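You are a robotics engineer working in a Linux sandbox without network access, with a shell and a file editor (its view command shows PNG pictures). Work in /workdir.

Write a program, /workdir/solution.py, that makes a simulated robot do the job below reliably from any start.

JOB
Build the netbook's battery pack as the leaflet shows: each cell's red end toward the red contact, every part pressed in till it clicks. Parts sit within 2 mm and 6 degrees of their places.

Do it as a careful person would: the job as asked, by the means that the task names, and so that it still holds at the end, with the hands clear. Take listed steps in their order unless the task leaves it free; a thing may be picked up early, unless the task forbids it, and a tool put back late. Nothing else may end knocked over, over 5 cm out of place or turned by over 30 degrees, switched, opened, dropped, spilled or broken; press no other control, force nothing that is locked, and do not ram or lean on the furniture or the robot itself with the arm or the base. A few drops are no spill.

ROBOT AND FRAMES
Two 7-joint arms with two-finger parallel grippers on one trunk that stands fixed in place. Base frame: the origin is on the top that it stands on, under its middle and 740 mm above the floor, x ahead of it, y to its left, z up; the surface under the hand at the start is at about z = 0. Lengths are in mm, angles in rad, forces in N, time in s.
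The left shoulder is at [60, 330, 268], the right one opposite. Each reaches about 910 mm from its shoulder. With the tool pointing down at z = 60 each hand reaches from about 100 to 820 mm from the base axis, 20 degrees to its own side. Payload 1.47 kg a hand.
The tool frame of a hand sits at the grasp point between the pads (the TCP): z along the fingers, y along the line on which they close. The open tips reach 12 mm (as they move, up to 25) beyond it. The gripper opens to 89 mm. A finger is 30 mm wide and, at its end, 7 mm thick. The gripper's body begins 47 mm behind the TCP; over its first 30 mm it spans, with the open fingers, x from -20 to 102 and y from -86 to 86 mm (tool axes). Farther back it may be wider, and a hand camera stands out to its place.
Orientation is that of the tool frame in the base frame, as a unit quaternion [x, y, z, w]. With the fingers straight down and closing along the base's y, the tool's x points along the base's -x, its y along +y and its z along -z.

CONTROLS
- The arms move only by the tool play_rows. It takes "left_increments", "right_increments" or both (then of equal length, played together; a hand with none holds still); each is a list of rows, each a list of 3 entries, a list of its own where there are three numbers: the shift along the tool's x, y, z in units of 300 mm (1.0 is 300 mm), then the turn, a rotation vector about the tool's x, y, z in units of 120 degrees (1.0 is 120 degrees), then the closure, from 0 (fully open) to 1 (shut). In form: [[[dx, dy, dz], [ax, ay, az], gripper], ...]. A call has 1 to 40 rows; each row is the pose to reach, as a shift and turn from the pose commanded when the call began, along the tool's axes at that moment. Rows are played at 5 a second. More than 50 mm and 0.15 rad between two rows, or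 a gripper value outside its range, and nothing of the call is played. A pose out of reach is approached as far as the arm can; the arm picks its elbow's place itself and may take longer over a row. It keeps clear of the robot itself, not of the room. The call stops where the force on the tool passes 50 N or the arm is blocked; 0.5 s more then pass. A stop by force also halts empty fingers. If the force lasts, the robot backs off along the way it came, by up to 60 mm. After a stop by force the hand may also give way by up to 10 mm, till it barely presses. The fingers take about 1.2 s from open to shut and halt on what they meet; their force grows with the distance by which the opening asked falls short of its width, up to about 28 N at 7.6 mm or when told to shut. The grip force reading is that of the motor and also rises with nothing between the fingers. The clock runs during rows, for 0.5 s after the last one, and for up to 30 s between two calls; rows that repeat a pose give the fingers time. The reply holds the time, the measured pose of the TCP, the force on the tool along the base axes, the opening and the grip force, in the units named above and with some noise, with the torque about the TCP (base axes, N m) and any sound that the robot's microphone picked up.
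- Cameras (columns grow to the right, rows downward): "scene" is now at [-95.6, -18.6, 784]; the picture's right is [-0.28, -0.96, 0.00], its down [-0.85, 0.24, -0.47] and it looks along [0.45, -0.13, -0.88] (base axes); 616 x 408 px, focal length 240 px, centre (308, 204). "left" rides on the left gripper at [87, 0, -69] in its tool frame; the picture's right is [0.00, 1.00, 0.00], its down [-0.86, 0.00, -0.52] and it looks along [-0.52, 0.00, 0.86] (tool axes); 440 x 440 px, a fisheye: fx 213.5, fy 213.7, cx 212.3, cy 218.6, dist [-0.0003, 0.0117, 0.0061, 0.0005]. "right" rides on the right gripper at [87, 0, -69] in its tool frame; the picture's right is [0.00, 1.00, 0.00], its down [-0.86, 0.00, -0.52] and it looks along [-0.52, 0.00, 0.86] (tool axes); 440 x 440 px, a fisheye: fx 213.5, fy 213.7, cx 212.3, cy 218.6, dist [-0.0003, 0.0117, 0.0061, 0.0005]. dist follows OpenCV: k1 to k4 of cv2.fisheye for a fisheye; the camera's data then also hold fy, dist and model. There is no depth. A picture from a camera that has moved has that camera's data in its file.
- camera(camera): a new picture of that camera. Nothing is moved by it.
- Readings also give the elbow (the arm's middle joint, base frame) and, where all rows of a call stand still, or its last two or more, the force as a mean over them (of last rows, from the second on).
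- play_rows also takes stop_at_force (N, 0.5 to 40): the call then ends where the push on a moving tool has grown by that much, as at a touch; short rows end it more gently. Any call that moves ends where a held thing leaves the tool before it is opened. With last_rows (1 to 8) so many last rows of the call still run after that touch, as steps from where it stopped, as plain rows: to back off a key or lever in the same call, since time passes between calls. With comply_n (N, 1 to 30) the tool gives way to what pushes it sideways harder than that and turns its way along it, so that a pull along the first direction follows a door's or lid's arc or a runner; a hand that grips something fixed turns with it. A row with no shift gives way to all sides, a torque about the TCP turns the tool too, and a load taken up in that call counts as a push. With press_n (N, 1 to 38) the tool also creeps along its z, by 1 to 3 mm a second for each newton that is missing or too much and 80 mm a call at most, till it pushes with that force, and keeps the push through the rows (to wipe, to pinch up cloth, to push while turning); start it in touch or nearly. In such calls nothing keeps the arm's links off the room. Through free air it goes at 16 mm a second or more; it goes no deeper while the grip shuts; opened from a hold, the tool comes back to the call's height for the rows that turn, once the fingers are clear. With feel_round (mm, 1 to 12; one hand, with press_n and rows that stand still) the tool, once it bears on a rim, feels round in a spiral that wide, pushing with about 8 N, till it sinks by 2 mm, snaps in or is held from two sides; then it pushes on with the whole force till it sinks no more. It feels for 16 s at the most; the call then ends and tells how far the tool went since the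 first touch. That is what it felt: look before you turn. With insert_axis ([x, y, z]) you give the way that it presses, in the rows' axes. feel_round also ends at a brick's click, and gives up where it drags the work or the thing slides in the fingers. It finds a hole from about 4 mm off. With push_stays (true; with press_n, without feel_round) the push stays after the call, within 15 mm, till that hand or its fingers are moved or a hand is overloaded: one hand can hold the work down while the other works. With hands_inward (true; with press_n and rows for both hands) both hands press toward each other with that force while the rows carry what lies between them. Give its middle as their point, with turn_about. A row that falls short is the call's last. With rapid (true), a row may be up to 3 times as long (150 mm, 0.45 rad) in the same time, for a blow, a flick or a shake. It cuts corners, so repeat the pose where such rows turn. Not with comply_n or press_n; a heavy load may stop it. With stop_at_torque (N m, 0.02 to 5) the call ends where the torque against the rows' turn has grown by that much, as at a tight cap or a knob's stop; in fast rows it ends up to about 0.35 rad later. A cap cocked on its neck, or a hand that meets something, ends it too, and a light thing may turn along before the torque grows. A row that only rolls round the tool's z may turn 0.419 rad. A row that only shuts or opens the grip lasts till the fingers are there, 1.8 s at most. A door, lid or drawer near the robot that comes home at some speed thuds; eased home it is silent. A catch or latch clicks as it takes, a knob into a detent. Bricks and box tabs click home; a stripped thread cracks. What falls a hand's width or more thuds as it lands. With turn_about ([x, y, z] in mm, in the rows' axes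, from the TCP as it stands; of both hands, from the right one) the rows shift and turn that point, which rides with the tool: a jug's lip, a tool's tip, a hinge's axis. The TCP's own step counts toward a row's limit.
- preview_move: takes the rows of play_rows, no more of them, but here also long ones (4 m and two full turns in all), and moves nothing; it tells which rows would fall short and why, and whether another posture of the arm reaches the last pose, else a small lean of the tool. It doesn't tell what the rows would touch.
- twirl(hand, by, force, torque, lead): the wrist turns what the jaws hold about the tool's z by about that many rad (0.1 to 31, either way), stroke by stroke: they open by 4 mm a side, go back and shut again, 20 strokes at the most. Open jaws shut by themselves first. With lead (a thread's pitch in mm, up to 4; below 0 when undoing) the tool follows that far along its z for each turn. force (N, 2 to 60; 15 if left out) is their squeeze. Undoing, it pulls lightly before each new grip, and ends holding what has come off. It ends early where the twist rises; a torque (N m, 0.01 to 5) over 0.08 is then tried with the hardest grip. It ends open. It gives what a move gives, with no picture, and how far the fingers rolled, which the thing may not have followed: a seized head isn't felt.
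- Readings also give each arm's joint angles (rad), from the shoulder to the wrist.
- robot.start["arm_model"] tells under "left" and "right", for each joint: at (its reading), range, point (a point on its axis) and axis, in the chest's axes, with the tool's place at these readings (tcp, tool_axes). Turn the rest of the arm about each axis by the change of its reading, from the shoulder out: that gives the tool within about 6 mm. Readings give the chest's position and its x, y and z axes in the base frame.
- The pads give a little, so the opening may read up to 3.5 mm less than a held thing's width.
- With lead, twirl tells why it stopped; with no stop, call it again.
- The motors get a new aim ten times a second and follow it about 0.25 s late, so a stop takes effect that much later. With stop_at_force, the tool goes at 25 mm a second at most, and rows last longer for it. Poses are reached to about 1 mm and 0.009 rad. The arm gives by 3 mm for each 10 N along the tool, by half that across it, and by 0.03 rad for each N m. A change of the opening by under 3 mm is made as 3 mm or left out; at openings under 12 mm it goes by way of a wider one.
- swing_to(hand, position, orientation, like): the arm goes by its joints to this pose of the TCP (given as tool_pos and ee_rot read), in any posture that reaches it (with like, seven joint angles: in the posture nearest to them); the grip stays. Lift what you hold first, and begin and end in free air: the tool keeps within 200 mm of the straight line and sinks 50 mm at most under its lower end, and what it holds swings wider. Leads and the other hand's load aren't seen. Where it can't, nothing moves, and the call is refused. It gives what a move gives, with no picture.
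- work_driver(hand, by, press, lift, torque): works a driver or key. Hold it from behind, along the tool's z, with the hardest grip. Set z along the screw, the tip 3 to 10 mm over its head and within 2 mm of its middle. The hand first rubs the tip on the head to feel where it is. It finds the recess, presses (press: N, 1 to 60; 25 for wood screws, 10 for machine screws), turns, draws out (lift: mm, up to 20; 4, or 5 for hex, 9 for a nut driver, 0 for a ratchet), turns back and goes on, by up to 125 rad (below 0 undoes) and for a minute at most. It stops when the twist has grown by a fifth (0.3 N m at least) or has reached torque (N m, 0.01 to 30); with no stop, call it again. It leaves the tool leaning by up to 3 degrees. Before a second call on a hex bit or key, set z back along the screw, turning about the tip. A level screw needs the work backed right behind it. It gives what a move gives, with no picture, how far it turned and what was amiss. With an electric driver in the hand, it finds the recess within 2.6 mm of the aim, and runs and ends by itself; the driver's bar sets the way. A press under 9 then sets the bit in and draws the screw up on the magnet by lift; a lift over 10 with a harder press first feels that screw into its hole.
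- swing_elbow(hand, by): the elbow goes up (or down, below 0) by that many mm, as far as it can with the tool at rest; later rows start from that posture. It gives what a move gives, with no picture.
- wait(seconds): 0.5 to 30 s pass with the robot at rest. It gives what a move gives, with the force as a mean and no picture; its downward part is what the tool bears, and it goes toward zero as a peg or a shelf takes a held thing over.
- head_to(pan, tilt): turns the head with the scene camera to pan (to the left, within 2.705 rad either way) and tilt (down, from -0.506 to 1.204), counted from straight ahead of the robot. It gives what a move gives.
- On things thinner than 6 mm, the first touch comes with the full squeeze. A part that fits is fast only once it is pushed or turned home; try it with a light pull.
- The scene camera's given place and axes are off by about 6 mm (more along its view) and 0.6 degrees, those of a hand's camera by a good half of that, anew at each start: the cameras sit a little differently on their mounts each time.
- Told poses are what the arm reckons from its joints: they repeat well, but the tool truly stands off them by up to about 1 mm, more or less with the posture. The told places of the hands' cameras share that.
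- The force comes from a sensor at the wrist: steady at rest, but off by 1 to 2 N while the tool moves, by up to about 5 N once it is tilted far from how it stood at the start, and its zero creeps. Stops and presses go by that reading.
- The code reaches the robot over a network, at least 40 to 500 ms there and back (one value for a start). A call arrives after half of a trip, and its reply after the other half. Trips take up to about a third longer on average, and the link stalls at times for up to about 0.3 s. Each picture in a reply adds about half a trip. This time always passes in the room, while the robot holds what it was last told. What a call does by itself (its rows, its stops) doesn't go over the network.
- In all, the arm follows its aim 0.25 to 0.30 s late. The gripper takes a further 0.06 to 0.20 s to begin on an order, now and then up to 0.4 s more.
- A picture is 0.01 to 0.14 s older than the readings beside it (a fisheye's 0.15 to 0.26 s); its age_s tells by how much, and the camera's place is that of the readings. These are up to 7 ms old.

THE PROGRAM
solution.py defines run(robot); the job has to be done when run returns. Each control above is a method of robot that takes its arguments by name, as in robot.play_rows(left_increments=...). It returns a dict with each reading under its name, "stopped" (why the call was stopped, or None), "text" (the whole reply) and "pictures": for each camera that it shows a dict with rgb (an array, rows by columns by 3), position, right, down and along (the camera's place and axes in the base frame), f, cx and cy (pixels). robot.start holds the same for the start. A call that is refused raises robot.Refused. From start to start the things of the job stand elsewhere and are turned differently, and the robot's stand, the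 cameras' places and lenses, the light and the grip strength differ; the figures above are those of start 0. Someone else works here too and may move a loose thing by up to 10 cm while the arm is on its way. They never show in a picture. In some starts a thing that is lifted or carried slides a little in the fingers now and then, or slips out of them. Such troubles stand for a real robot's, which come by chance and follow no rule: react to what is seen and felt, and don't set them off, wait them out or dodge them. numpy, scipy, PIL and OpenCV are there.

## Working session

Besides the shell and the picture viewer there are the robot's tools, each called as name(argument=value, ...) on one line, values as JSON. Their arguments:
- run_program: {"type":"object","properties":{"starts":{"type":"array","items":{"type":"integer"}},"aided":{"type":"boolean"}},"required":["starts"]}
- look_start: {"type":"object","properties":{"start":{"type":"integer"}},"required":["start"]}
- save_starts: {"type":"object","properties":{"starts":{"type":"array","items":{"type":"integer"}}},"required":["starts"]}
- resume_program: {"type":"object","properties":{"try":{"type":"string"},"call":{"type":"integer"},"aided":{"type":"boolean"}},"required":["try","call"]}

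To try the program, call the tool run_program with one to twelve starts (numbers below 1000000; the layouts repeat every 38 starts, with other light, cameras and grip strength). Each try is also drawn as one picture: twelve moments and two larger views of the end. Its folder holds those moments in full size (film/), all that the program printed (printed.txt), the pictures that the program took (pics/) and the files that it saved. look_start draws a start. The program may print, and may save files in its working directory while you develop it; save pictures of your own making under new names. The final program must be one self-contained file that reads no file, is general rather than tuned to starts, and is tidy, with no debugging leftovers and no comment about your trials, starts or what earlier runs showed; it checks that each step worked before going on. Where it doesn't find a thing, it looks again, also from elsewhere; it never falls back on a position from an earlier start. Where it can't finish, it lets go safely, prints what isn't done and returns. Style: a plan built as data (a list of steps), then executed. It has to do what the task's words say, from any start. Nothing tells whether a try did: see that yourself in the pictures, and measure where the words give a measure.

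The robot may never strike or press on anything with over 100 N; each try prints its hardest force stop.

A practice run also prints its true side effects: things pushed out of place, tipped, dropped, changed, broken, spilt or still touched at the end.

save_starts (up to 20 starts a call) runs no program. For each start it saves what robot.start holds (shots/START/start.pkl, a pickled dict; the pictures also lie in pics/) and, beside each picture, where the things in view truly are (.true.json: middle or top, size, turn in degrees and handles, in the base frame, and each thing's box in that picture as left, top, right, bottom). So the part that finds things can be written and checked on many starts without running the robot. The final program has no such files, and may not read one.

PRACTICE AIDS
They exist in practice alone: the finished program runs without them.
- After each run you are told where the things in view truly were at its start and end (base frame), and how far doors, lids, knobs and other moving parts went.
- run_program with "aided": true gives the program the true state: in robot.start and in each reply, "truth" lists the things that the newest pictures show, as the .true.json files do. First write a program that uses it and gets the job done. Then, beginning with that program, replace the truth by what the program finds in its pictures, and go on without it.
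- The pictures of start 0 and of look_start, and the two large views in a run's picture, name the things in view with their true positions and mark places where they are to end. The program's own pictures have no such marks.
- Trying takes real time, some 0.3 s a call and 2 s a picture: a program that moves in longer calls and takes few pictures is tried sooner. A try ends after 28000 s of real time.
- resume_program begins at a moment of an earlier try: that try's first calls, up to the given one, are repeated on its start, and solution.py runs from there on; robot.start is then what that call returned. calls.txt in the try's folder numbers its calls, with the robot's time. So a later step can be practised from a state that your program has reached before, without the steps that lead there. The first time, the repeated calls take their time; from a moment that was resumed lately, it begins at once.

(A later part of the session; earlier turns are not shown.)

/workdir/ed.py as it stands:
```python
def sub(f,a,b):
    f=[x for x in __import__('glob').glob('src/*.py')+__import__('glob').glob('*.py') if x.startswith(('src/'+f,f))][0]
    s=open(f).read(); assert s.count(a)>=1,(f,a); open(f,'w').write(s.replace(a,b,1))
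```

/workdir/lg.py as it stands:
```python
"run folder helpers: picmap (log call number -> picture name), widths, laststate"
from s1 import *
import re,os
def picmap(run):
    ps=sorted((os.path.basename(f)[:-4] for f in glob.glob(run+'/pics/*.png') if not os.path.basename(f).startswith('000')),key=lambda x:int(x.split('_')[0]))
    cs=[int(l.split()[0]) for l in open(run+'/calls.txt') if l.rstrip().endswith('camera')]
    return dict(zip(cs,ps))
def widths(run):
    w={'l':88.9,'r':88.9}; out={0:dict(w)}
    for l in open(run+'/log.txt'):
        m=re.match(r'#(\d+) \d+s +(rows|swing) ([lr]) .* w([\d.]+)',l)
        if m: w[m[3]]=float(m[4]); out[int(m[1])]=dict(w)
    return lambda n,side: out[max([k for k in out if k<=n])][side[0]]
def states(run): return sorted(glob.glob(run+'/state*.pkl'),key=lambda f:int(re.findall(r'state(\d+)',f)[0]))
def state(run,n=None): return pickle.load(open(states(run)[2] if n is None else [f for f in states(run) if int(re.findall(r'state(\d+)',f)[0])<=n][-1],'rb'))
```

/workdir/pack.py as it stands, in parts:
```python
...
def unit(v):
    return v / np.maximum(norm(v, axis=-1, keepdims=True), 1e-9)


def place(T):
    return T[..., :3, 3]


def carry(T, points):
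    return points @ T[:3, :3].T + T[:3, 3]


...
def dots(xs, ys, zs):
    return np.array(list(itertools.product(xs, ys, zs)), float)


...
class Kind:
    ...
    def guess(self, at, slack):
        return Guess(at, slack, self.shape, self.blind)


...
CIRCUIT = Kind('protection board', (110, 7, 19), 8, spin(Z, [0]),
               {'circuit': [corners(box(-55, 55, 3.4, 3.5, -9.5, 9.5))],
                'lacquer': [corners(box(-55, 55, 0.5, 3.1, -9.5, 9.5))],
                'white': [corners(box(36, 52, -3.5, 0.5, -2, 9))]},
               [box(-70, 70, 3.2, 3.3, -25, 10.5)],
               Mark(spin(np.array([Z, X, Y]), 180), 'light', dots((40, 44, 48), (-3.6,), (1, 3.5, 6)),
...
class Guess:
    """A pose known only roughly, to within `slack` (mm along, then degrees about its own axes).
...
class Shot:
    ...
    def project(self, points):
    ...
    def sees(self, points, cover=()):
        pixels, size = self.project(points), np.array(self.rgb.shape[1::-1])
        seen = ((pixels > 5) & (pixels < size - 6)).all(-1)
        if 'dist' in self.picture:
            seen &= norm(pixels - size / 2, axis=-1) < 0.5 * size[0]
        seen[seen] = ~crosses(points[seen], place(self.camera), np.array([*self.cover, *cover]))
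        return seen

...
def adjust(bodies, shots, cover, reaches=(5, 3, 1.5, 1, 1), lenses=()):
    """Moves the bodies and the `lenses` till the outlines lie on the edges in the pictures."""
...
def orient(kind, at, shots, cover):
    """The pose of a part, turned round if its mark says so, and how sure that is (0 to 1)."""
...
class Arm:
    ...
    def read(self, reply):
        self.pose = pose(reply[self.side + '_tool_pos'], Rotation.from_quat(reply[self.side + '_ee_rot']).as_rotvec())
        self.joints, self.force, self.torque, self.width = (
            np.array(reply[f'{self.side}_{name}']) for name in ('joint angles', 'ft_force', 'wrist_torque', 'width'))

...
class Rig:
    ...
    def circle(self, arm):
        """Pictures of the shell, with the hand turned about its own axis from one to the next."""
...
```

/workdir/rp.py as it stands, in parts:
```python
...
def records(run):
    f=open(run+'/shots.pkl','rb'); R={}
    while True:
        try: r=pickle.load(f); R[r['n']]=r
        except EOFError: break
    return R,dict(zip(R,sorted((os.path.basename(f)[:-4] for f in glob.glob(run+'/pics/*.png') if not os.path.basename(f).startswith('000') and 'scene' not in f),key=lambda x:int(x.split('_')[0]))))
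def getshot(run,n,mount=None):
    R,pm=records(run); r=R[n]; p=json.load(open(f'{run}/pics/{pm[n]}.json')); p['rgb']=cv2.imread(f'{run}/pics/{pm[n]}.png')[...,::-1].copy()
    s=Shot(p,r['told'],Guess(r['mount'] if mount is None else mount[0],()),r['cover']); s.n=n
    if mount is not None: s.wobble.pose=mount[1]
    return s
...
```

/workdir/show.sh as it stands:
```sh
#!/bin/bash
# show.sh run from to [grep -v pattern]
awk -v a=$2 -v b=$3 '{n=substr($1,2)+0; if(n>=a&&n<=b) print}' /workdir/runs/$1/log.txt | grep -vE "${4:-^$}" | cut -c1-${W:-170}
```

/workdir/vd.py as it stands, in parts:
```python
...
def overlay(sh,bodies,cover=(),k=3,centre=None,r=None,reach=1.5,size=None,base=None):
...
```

View /tmp/insp.png

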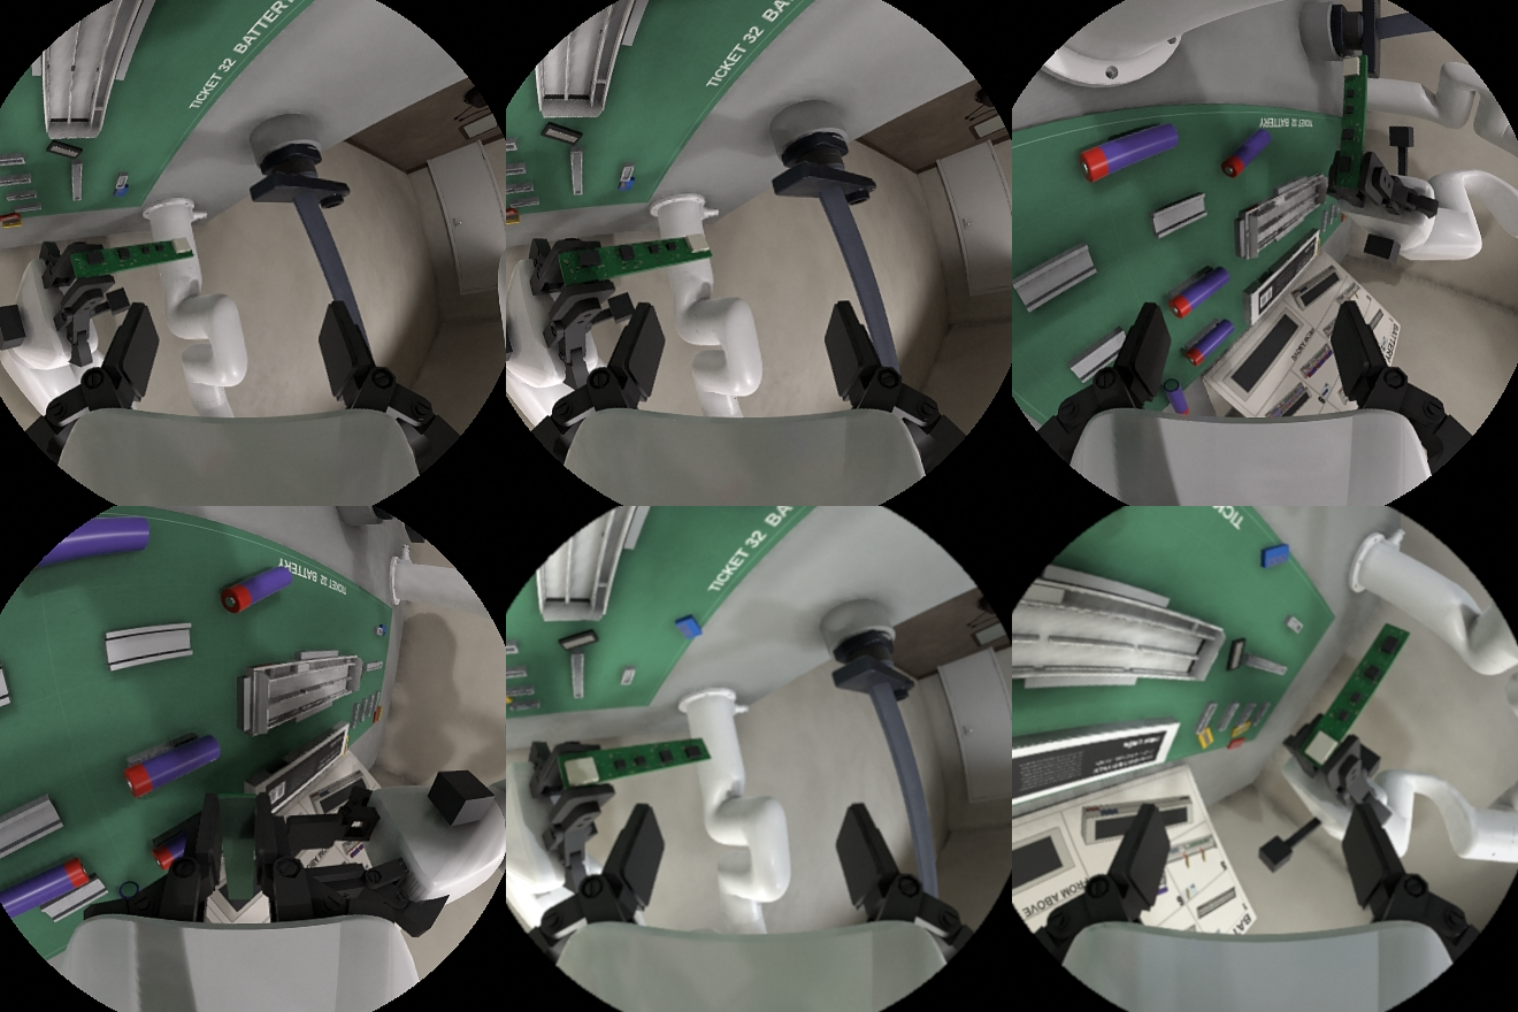

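```bash
cd /workdir; cat rp.py vd.py | head -70; grep -n "orient" -B1 runs/04*/log.txt runs/039*/log.txt | grep -A1 'swing' | grep orient | awk '{print $1,$NF}' | sed 's/runs\///; s/\/log.txt.*#/ /' | tr '\n' ';' | cut -c1-1500
```

```text
"exact offline replay of find: python3 rp.py run:call[:kind] ...  -> /tmp/a.png"
from lg import *
import sys,time,functools
KINDS={k.name:k for k in (LID,CELL,CONNECTOR,LINK,RED,BLACK,CIRCUIT)}
NAMES={LID:'battery lid',CELL:'lithium cell',CONNECTOR:'blade connector',LINK:'link contact',RED:'red contact',BLACK:'black contact',CIRCUIT:'protection board'}
@functools.cache
def records(run):
    f=open(run+'/shots.pkl','rb'); R={}
    while True:
        try: r=pickle.load(f); R[r['n']]=r
        except EOFError: break
    return R,dict(zip(R,sorted((os.path.basename(f)[:-4] for f in glob.glob(run+'/pics/*.png') if not os.path.basename(f).startswith('000') and 'scene' not in f),key=lambda x:int(x.split('_')[0]))))
def getshot(run,n,mount=None):
    R,pm=records(run); r=R[n]; p=json.load(open(f'{run}/pics/{pm[n]}.json')); p['rgb']=cv2.imread(f'{run}/pics/{pm[n]}.png')[...,::-1].copy()
    s=Shot(p,r['told'],Guess(r['mount'] if mount is None else mount[0],()),r['cover']); s.n=n
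    if mount is not None: s.wobble.pose=mount[1]
    return s
def case(f):
    run=os.path.dirname(f); d=pickle.load(open(f,'rb')); B=Bench(); B.board,B.shell,B.leaflet=d['board'],d['shell'],d['leaflet']
    B.things=[Thing(KINDS[n],p,s) for n,p,s,k in d['things']]; known=[t for t,x in zip(B.things,d['things']) if x[3]]; kind=KINDS[d['kind']]
    S=[getshot(run,n,d['mounts'][n]) for n in d['shots']]; T=d['truth']; T=T['things'] if isinstance(T,dict) and 'things' in T else T
    return (kind,S,B,d['region'],known,d['count'],d['starts'],d['seats']),[t for t in T if t['name']==NAMES[kind]]
def err(t,T): return min((place(t.pose)-x['centre'] for x in T),key=norm,default=np.full(3,np.nan))
if __name__=='__main__':
    ims=[]
    for a in sys.argv[1:]:
        run,n,*k=a.split(':'); args,T=case(glob.glob(f"runs/{run.replace('_','_start')}/find{n}_{''.join(k)}*.pkl")[0]); kind,S,B=args[:3]; t0=time.time()
        f=find(*args); print(a,f'{time.time()-t0:.1f}s','true',[(x['centre'],x['yaw'],x['tilt']) for x in T][:2])
        for sc,t in f: print(f'   {sc:.2f}',place(t.pose),'x',t.pose[:3,0],'z',t.pose[:3,2],'err',err(t,T))
        c=np.array(eval(os.environ['AT']),float) if 'AT' in os.environ else place(f[0][1].pose) if f else place(args[6][0])
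        V=sorted(S,key=lambda s:norm(place(s.camera)-c))[:2]
        ims+=[overlay(s,[kind.guess(t.pose,()) for _,t in f],B.clutter([t for t in B.things if t not in args[4]]),centre=c,r=float(os.environ.get('R',80)),size=400) for s in V]
    ims+=[0*ims[0]]*(-len(ims)%4 if len(ims)>4 else 0)
    cv2.imwrite('/tmp/a.png',np.vstack([np.hstack(ims[i:i+4]) for i in range(0,len(ims),4)])[...,::-1])
"vision dev helpers"
from pack import *
import glob,pickle

CAMERA = frame(Y, (-0.52, 0, 0.86), (87, 0, -69))
np.set_printoptions(suppress=True,linewidth=200,precision=2)
def toldcam(p):
    M=np.array([p['right'],p['down'],p['along']],float).T; u,_,v=np.linalg.svd(M); T=pose(p['position']); T[:3,:3]=u@v; return T
def mk(d,bytool=True):
    mounts={s:Guess(np.eye(4),(2.5,2.5,6,.35,.35,.35)) for s in('left','right')}; shots=[]
    for s in d['shots']:
        sh=Shot(s['picture'],s['pose']@CAMERA if bytool else toldcam(s['picture']),mounts[s['side']],s['cover']); sh.tag=s['tag']; sh.side=s['side']; sh.raw=s; shots.append(sh)
    return mounts,shots
def overlay(sh,bodies,cover=(),k=3,centre=None,r=None,reach=1.5,size=None,base=None):
    if centre is None: o=np.zeros(2); W=sh.rgb.shape[1]*k; H=sh.rgb.shape[0]*k
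    else:
        c=sh.project(np.array(centre,float)); o=c-r; k=size/(2*r); W=H=size
    M=np.array([[k,0,-o[0]*k],[0,k,-o[1]*k]],float)
    src=np.clip(sh.rgb*1.2,0,255).astype(np.uint8) if base is None else np.dstack([np.uint8(255*sh.likeness(base))]*3)
    im=cv2.warpAffine(src,M,(W,H),flags=cv2.INTER_CUBIC)
    for b,col in ((b,c) for b in bodies for c in b.shape):
        P,N=sh.outline(b,col,cover)
        if len(P)<3: continue
        miss,clear,grain=sh.edges(col,P,N,reach)
        for p,q,c in zip((sh.project(P)-o)*k,(sh.project(P+N*miss[:,None])-o)*k,clear):
            if c>.3: cv2.line(im,tuple(np.int32(p*16)),tuple(np.int32(q*16)),(255,0,255),1,cv2.LINE_AA,4)
            cv2.circle(im,tuple(np.int32(p*16)),12,(0,255,255) if c>.3 else (255,60,0),-1,cv2.LINE_AA,4)
    return im
042_start178 68 0.63;042_start179 70 0.69;042_start181 69 0.78;042_start183 68 0.54;042_start184 69 0.72;042_start185 136 0.8;042_start186 67 0.74;042_start188 71 0.79;042_start189 68 0.52;043_start190 83 0.3;043_start192 90 0.49;043_start193 93 0.86;043_start194 67 0.8;043_start195 69 0.84;043_start196 67 0.43;043_start197 68 0.76;044_start198 67 0.38;044_start199 70 0.46;044_start200 70 0.08;044_start200 75 0.01;044_start200 86 0.0;044_start200 119 0.83;044_start201 70 0.78;044_start201 112 0.52;044_start202 67 0.82;044_start204 67 0.0;044_start204 72 0.44;044_start205 71 0.69;039_start161 68 0.26;039_start163 67 0.7;039_start166 82 0.82;039_start167 69 0.77;039_start169 68 0.58;039_start171 67 0.62;039_start172 68 0.39;039_start174 69 0.51;039_start175 68 0.72;039_start177 68 0.51;
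```

```bash
cd /workdir; export OMP_NUM_THREADS=1; cat > i4.py <<'P'
from rp import *
import re
def cases():
    out=[]
    for log in sorted(glob.glob('runs/04[0-9]*/log.txt')+glob.glob('runs/039*/log.txt')):
        L=open(log).read().split('\n'); ins=False
        for l in L:
            if ' inspect ' in l and 'SETBACK' not in l: ins=True
            elif '=====' in l: ins=False
            elif ins and ' orient ' in l: out.append((os.path.dirname(log),int(l.split()[0][1:]),l.split()[-2],float(l.split()[-1]))); ins=False
    return out
def load(run,n):
    R,_=records(run); return getshot(run,n),R[n]['held'][0][1]
if __name__=='__main__':
    C=cases(); print(len(C)); ims=[]
    for run,n,how,sure in sorted(C,key=lambda c:c[3])[:8]:
        s,part=load(run,n); g=CIRCUIT.guess(part,(1,)*6)
        im=overlay(s,[g],(),centre=place(part),r=110,size=380); c=s.project(place(part)); k=380/220
        for way in [part,*part@CIRCUIT.mark.flips]:
            if unit(place(s.camera-way))@way[:3,1]>0: continue
            for pts,col in ((CIRCUIT.mark.points,(255,0,0)),(CIRCUIT.mark.foil,(255,255,0))):
                P=carry(way,pts); seen=s.sees(P,[way@b for b in CIRCUIT.mark.screen])
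                for p,v in zip((s.project(P)-c+110)*k,seen): cv2.circle(im,tuple(np.int32(p)),2 if v else 1,col if v else (0,0,255),-1)
        cv2.putText(im,f'{run[5:]} {n} {sure}',(4,16),0,.5,(255,255,255)); ims.append(im)
    cv2.imwrite('/tmp/a.png',np.vstack([np.hstack(ims[i:i+4]) for i in range(0,len(ims),4)])[...,::-1])
P
python3 i4.py
```

```text
38
```

View /tmp/a.png

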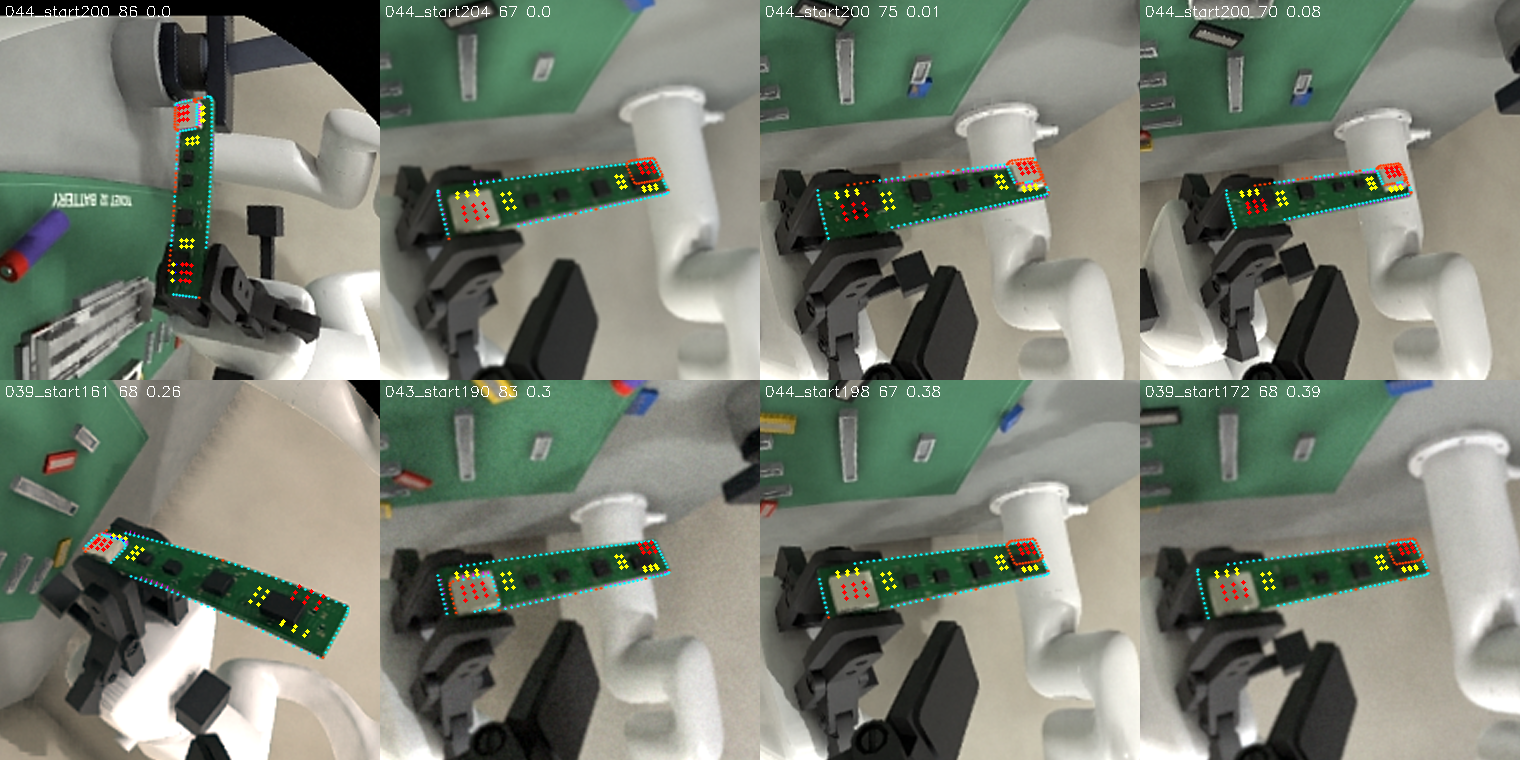

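```bash
cd /workdir; export OMP_NUM_THREADS=1; cat > i5.py <<'P'
from i4 import *
import pack
C=cases(); foil=CIRCUIT.mark.foil.copy(); rows=[]
for run,n,how,sure in sorted(C,key=lambda c:c[3]):
    s,part=load(run,n); out=[]
    def o(p):
        t,v=orient(CIRCUIT,p,[s],()); return f"{v:.2f}{'k' if t is p else 'F'}"
    CIRCUIT.mark.foil=foil; out.append(o(part))
    for sl in ((1,1,1,1,1,1),(2,2,2,2,2,2)):
        g=Guess(part,sl,{'lacquer':CIRCUIT.shape['lacquer']},CIRCUIT.blind); adjust([g],[s],(),(3,2,1)); out.append(o(g.pose))
    g=CIRCUIT.guess(part,(1,)*6); adjust([g],[s],(),(3,2,1)); out.append(o(g.pose))
    CIRCUIT.mark.foil=np.r_[dots((27,30),(0.4,),(-3,0,3)),dots((40,44,48),(0.4,),(-6.5,-7.5))]; out.append('|'+o(part)); out.append(o(g.pose))
    CIRCUIT.mark.foil=np.r_[dots((25,28,31),(0.4,),(-4,0,4)),dots((40,44,48),(0.4,),(-6.5,))]; out.append('|'+o(part)); out.append(o(g.pose))
    print(run[5:],n,how[0],sure,*out)
P
python3 i5.py
```

```text
044_start200 86 k 0.0 0.51k 0.62k 0.63k 0.62k |0.70k 0.71k |0.68k 0.70k
044_start204 67 k 0.0 0.00k 0.64F 0.64F 0.64F |0.58F 0.64F |0.57F 0.64F
044_start200 75 k 0.01 0.01k 0.76k 0.75k 0.76k |0.60k 0.79k |0.71k 0.78k
044_start200 70 k 0.08 0.00k 0.79k 0.78k 0.79k |0.63k 0.81k |0.73k 0.80k
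039_start161 68 k 0.26 0.37k 0.57k 0.73k 0.67k |0.59k 0.83k |0.72k 0.69k
043_start190 83 k 0.3 0.30k 0.50k 0.49k 0.50k |0.48k 0.50k |0.46k 0.45k
044_start198 67 F 0.38 0.38F 0.55F 0.54F 0.55F |0.55F 0.55F |0.54F 0.55F
039_start172 68 F 0.39 0.41F 0.41F 0.54F 0.41F |0.54F 0.55F |0.51F 0.52F
043_start196 67 k 0.43 0.43k 0.42k 0.41k 0.42k |0.44k 0.44k |0.45k 0.45k
044_start204 72 F 0.44 0.44F 0.74F 0.76F 0.74F |0.71F 0.81F |0.77F 0.80F
044_start199 70 k 0.46 0.58k 0.59k 0.59k 0.59k |0.60k 0.59k |0.57k 0.58k
043_start192 90 k 0.49 0.46k 0.67k 0.64k 0.67k |0.64k 0.67k |0.61k 0.66k
039_start174 69 F 0.51 0.52F 0.48F 0.59F 0.48F |0.59F 0.60F |0.58F 0.59F
039_start177 68 k 0.51 0.52k 0.46k 0.44k 0.49k |0.55k 0.58k |0.55k 0.49k
042_start189 68 k 0.52 0.41k 0.31k 0.34k 0.33k |0.55k 0.55k |0.79k 0.80k
044_start201 112 F 0.52 0.57F 0.57F 0.56F 0.57F |0.62F 0.61F |0.61F 0.60F
042_start183 68 F 0.54 0.54F 0.55F 0.55F 0.55F |0.59F 0.61F |0.55F 0.57F
039_start169 68 k 0.58 0.37k 0.66k 0.64k 0.67k |0.68k 0.71k |0.63k 0.70k
039_start171 67 F 0.62 0.71F 0.78F 0.78F 0.78F |0.83F 0.85F |0.83F 0.82F
042_start178 68 k 0.63 0.63k 0.63k 0.64k 0.63k |0.66k 0.66k |0.65k 0.65k
042_start179 70 F 0.69 0.71F 0.64F 0.60F 0.64F |0.84F 0.85F |0.84F 0.85F
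044_start205 71 F 0.69 0.70F 0.56F 0.55F 0.56F |0.70F 0.72F |0.68F 0.69F
039_start163 67 k 0.7 0.70k 0.71k 0.71k 0.69k |0.79k 0.79k |0.77k 0.77k
039_start175 68 k 0.72 0.71k 0.72k 0.73k 0.71k |0.77k 0.78k |0.75k 0.77k
042_start184 69 F 0.72 0.75F 0.59F 0.59F 0.59F |0.75F 0.68F |0.77F 0.65F
042_start186 67 k 0.74 0.71k 0.74k 0.74k 0.73k |0.81k 0.80k |0.79k 0.76k
043_start197 68 k 0.76 0.78k 0.79k 0.81k 0.81k |0.80k 0.89k |0.79k 0.90k
039_start167 69 F 0.77 0.76F 0.66F 0.67F 0.67F |0.72F 0.69F |0.69F 0.72F
042_start181 69 k 0.78 0.77k 0.77k 0.77k 0.77k |0.81k 0.81k |0.80k 0.80k
044_start201 70 k 0.78 0.78k 0.75k 0.73k 0.76k |0.83k 0.80k |0.82k 0.80k
042_start188 71 k 0.79 0.78k 0.73k 0.73k 0.73k |0.79k 0.79k |0.80k 0.80k
042_start185 136 F 0.8 0.77F 0.77F 0.77F 0.77F |0.78F 0.80F |0.81F 0.79F
043_start194 67 F 0.8 0.80F 0.79F 0.78F 0.79F |0.26F 0.62F |0.79F 0.76F
039_start166 82 F 0.82 0.83F 0.81F 0.74F 0.81F |0.85F 0.86F |0.86F 0.86F
044_start202 67 k 0.82 0.79k 0.76k 0.76k 0.76k |0.78k 0.79k |0.80k 0.79k
044_start200 119 k 0.83 0.83k 0.81k 0.83k 0.80k |0.83k 0.85k |0.83k 0.81k
043_start195 69 F 0.84 0.83F 0.83F 0.83F 0.83F |0.20k 0.36F |0.81F 0.82F
043_start193 93 k 0.86 0.86k 0.90k 0.90k 0.90k |0.91k 0.92k |0.90k 0.92k
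```

```bash
cd /workdir; python3 - <<'P'
from ed import sub
sub('60','''        part, sure = orient(thing.kind, part, [shot], ())
''','''        guess = thing.kind.guess(part, (1,) * 6)
        adjust([guess], [shot], (), (3, 2, 1))
        part, sure = orient(thing.kind, part if guess is None else guess.pose, [shot], ())
''')
sub('60','part if guess is None else guess.pose','guess.pose')
P
grep -n "def inspect" -A22 src/60_skills.py | tail -10; ./show.sh 044_start202 466 530 'swing' | sed -E 's/ lens\[.*//' | cut -c1-190 | head -60; ls runs/044_start202/ov04[6-9]* runs/044_start202/ov05[0-2]*
```

```text
248-        guess = thing.kind.guess(part, (1,) * 6)
249-        adjust([guess], [shot], (), (3, 2, 1))
250-        part, sure = orient(thing.kind, guess.pose, [shot], ())
251-        if sure < SURE:
252-            raise Setback(f'the plug of the {thing.kind.name} is not to be seen')
253-        arm.held, thing.doubtful = inv(arm.pose) @ part, False
254-
255-    def hand_over(self, giver):
256-        """Lets the other hand take the part by its upper edge."""
257-        taker, thing = self.other(giver), giver.load
#466 891s    rows r n1 d[-0.0, 0.0, 0.0] a[-0.0, -0.0, -0.0] feel None -> [285.8, -130.3, 69.5] F[1.0, 0.3, 0.3] w0.0 
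#466 891s push right 
#467 892s    rows r n1 d[0.4, -0.3, 4.8] a[0.7, 0.6, 0.3] feel 6 -> [285.4, -130.7, 65.1] F[0.3, 1.0, 0.6] w0.0 
#468 894s    rows r n3 d[-0.1, 0.2, 8.9] a[-0.1, -0.2, -0.3] feel 3 -> [285.6, -129.9, 58.5] F[0.2, 0.1, 1.0] w0.0 stopped in row 3 (right hand): the force on the tool ch
#469 894s    rows r n1 d[0.1, -0.8, 1.5] a[-0.1, -0.2, 0.3] feel None -> [285.4, -130.9, 58.5] F[-0.4, 0.3, 2.9] w0.0 
#470 896s    rows r n1 d[0.0, 0.3, 1.5] a[-0.1, 0.1, -0.1] feel None -> [285.9, -130.2, 58.3] F[-2.4, -0.3, 8.2] w0.0 
#471 896s    rows r n1 d[0.9, -0.6, 1.5] a[0.0, 0.0, -0.1] feel None -> [285.7, -130.4, 58.1] F[-0.4, 0.2, 9.8] w0.0 
#472 898s    rows r n1 d[0.3, -0.3, 1.5] a[0.1, 0.2, -0.1] feel None -> [285.4, -130.3, 57.1] F[-1.0, 0.3, 10.1] w0.0  heard: snap
#473 899s    rows r n4 d[-1.4, 1.4, -41.0] a[-0.0, -0.0, -0.0] feel None -> [285.7, -130.3, 93.9] F[0.0, 0.0, 0.3] w0.0 
#473 899s ===== left back cell cpu 301
#473 899s locate right 
#480 925s   find cell 0.77 [338.4, -228.3, 20.7] x[-0.97, 0.25, 0.0] z[0.0, -0.0, 1.0] err[-0.6, -0.3, -0.3] true yaw165.0 tilt128 1s
#480 925s pick right 
#481 933s    rows r n1 d[-0.0, -0.0, 0.0] a[0.0, -0.0, 0.0] feel None -> [344.8, -288.8, 94.2] F[0.6, 0.0, 0.5] w28.1 
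#484 936s   pick sup [0.77, 0.76, 0.64] moved [-0.4, -0.4, -0.2, -0.1, 0.0, 0.0] err[-0.1, 0.1, -0.5] true yaw165.0 tilt128
#484 936s close_on right w18.0 gap5 cost0.3 tool [2.0, -5.8, 21.6] x[1.0, 0.0, 0.0] z[0.0, 0.26, -0.97]
#485 939s    rows r n1 d[-0.5, -0.0, 19.9] a[-0.1, 0.0, -0.1] feel 6 -> [339.7, -217.5, 61.6] F[0.3, -0.2, 0.6] w28.1 
#486 940s    rows r n1 d[0.0, 0.3, -0.0] a[-0.1, -0.0, -0.1] feel 6 -> [339.8, -217.1, 61.8] F[0.2, -0.3, 0.6] w28.1 
#487 942s    rows r n5 d[0.1, 0.3, 20.3] a[-0.1, 0.0, -0.1] feel 4 -> [339.7, -219.6, 50.2] F[0.5, 0.3, 1.2] w28.1 stopped in row 5 (right hand): the force on the tool ch
#488 943s    rows r n3 d[0.0, 0.0, -35.0] a[-0.0, -0.0, -0.0] feel None -> [341.2, -210.6, 84.4] F[0.1, -0.1, 0.3] w28.1 
#488 943s SETBACK close_on the fingers met something beside the cell
#488 943s SETBACK pick the fingers met something beside the cell
#488 943s back_off 
#488 943s ===== left back cell cpu 323
#488 943s locate right 
#495 965s   find cell 0.70 [338.9, -228.2, 21.0] x[-0.97, 0.26, 0.0] z[0.0, 0.0, 1.0] err[-0.1, -0.2, -0.0] true yaw165.0 tilt128 1s
#495 965s pick right 
#496 974s    rows r n1 d[0.0, 0.0, -0.0] a[-0.0, 0.0, -0.0] feel None -> [320.6, -333.8, 92.1] F[0.5, 0.2, 0.6] w28.1 
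#499 977s   pick sup [0.74, 0.73, 0.66] moved [-0.1, -0.3, -0.6, -0.1, 0.1, 0.0] err[0.2, 0.0, -0.6] true yaw165.0 tilt128
#499 977s close_on right w18.0 gap5 cost0.5 tool [6.0, -5.8, 21.6] x[1.0, 0.0, 0.0] z[0.0, 0.26, -0.97]
#500 980s    rows r n1 d[-0.1, -0.1, 20.5] a[0.0, -0.2, -0.0] feel 6 -> [335.9, -216.4, 61.2] F[0.3, 0.3, 0.8] w28.1 
#501 980s    rows r n1 d[-0.1, 0.3, -0.2] a[0.0, -0.1, -0.1] feel 6 -> [336.1, -216.0, 61.5] F[0.3, 0.3, 0.8] w28.1 
#502 982s    rows r n5 d[-0.1, 0.2, 20.1] a[0.0, -0.2, -0.0] feel 4 -> [336.1, -218.4, 50.2] F[0.3, 0.3, 1.3] w28.1 stopped in row 5 (right hand): the force on the tool c
#503 984s    rows r n3 d[0.0, -0.0, -35.0] a[-0.0, 0.0, -0.0] feel None -> [337.5, -209.9, 84.3] F[0.6, 0.3, 0.5] w28.1 
#503 984s SETBACK close_on the fingers met something beside the cell
#503 984s SETBACK pick the fingers met something beside the cell
#503 984s back_off 
#504 987s ===== left back cell cpu 346
#504 987s locate left 
#511 1013s   find cell 0.73 [338.4, -228.4, 21.6] x[-0.97, 0.25, -0.0] z[-0.0, 0.0, 1.0] err[-0.6, -0.4, 0.6] true yaw165.0 tilt128 1s
#511 1013s pick left 
#512 1023s    rows l n1 d[0.0, 0.0, -0.0] a[-0.0, 0.0, -0.0] feel None -> [272.6, -228.0, 89.0] F[-1.1, 0.3, -0.1] w27.5 
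#515 1026s   pick sup [0.8, 0.79, 0.69] moved [0.0, -0.1, -0.8, -0.0, -0.0, -0.0] err[-0.6, -0.3, -0.3] true yaw165.0 tilt128
#515 1026s close_on left w18.0 gap5 cost0.3 tool [4.0, 0.0, 22.4] x[-1.0, 0.0, 0.0] z[0.0, 0.0, -1.0]
#516 1028s    rows l n1 d[-0.1, -0.4, 20.8] a[-0.1, 0.1, 0.0] feel 6 -> [334.7, -227.1, 62.6] F[-1.4, 0.0, -0.2] w27.5 
#517 1030s    rows l n4 d[-0.2, 0.3, 19.5] a[-0.1, 0.1, 0.0] feel 4 -> [334.3, -227.0, 44.0] F[-1.1, 0.3, -0.2] w27.5 
#518 1032s    rows l n1 d[0.0, 0.0, 0.0] a[-0.0, -0.0, -0.0] feel None -> [334.5, -226.8, 44.1] F[-1.2, 0.8, 0.6] w18.0 
#519 1034s    rows l n6 d[0.5, 0.2, -45.0] a[-0.0, -0.0, -0.0] feel None -> [334.1, -227.5, 88.4] F[-1.2, 0.3, -1.0] w18.0 
#519 1034s ===== left back cell cpu 371
#519 1034s insert left 
#527 1047s   fitted sup [0.72, 0.59] moved [-0.6, 0.2, 0.4, -0.0, -0.8, -0.0] err[-0.0, 0.3, -0.2] true yaw-90.0 tilt126 body[0.1, 0.1, -0.0, -0.0, 0.0, -0.1]
#527 1047s   fitted sup [0.73, 0.6] moved [-0.4, 0.3, 0.3, -0.0, -0.6, -0.0] err[0.0, 0.1, -0.3] true yaw-90.0 tilt126 body[0.1, 0.1, -0.0, 0.0, 0.0, -0.0]
#527 1047s   orient kept 0.5
#528 1049s    rows l n1 d[-0.2, 0.3, 6.7] a[0.1, 0.5, 0.1] feel 6 -> [296.4, -27.9, 67.6] F[-1.5, 0.1, -0.6] w18.0 
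#529 1050s    rows l n1 d[-0.3, -0.2, -0.2] a[-0.1, -0.0, 0.1] feel 6 -> [296.4, -27.9, 67.7] F[-1.4, 0.0, -0.5] w18.0 
#530 1051s    rows l n1 d[-0.3, -0.2, -0.2] a[-0.1, -0.0, 0.1] feel 6 -> [296.0, -29.4, 67.6] F[-1.5, 0.2, -0.8] w18.0 
runs/044_start202/ov0480_find.jpg
runs/044_start202/ov0484_pick.jpg
runs/044_start202/ov0495_find.jpg
runs/044_start202/ov0499_pick.jpg
runs/044_start202/ov0511_find.jpg
runs/044_start202/ov0515_pick.jpg
runs/044_start202/ov0527_fitted.jpg
```

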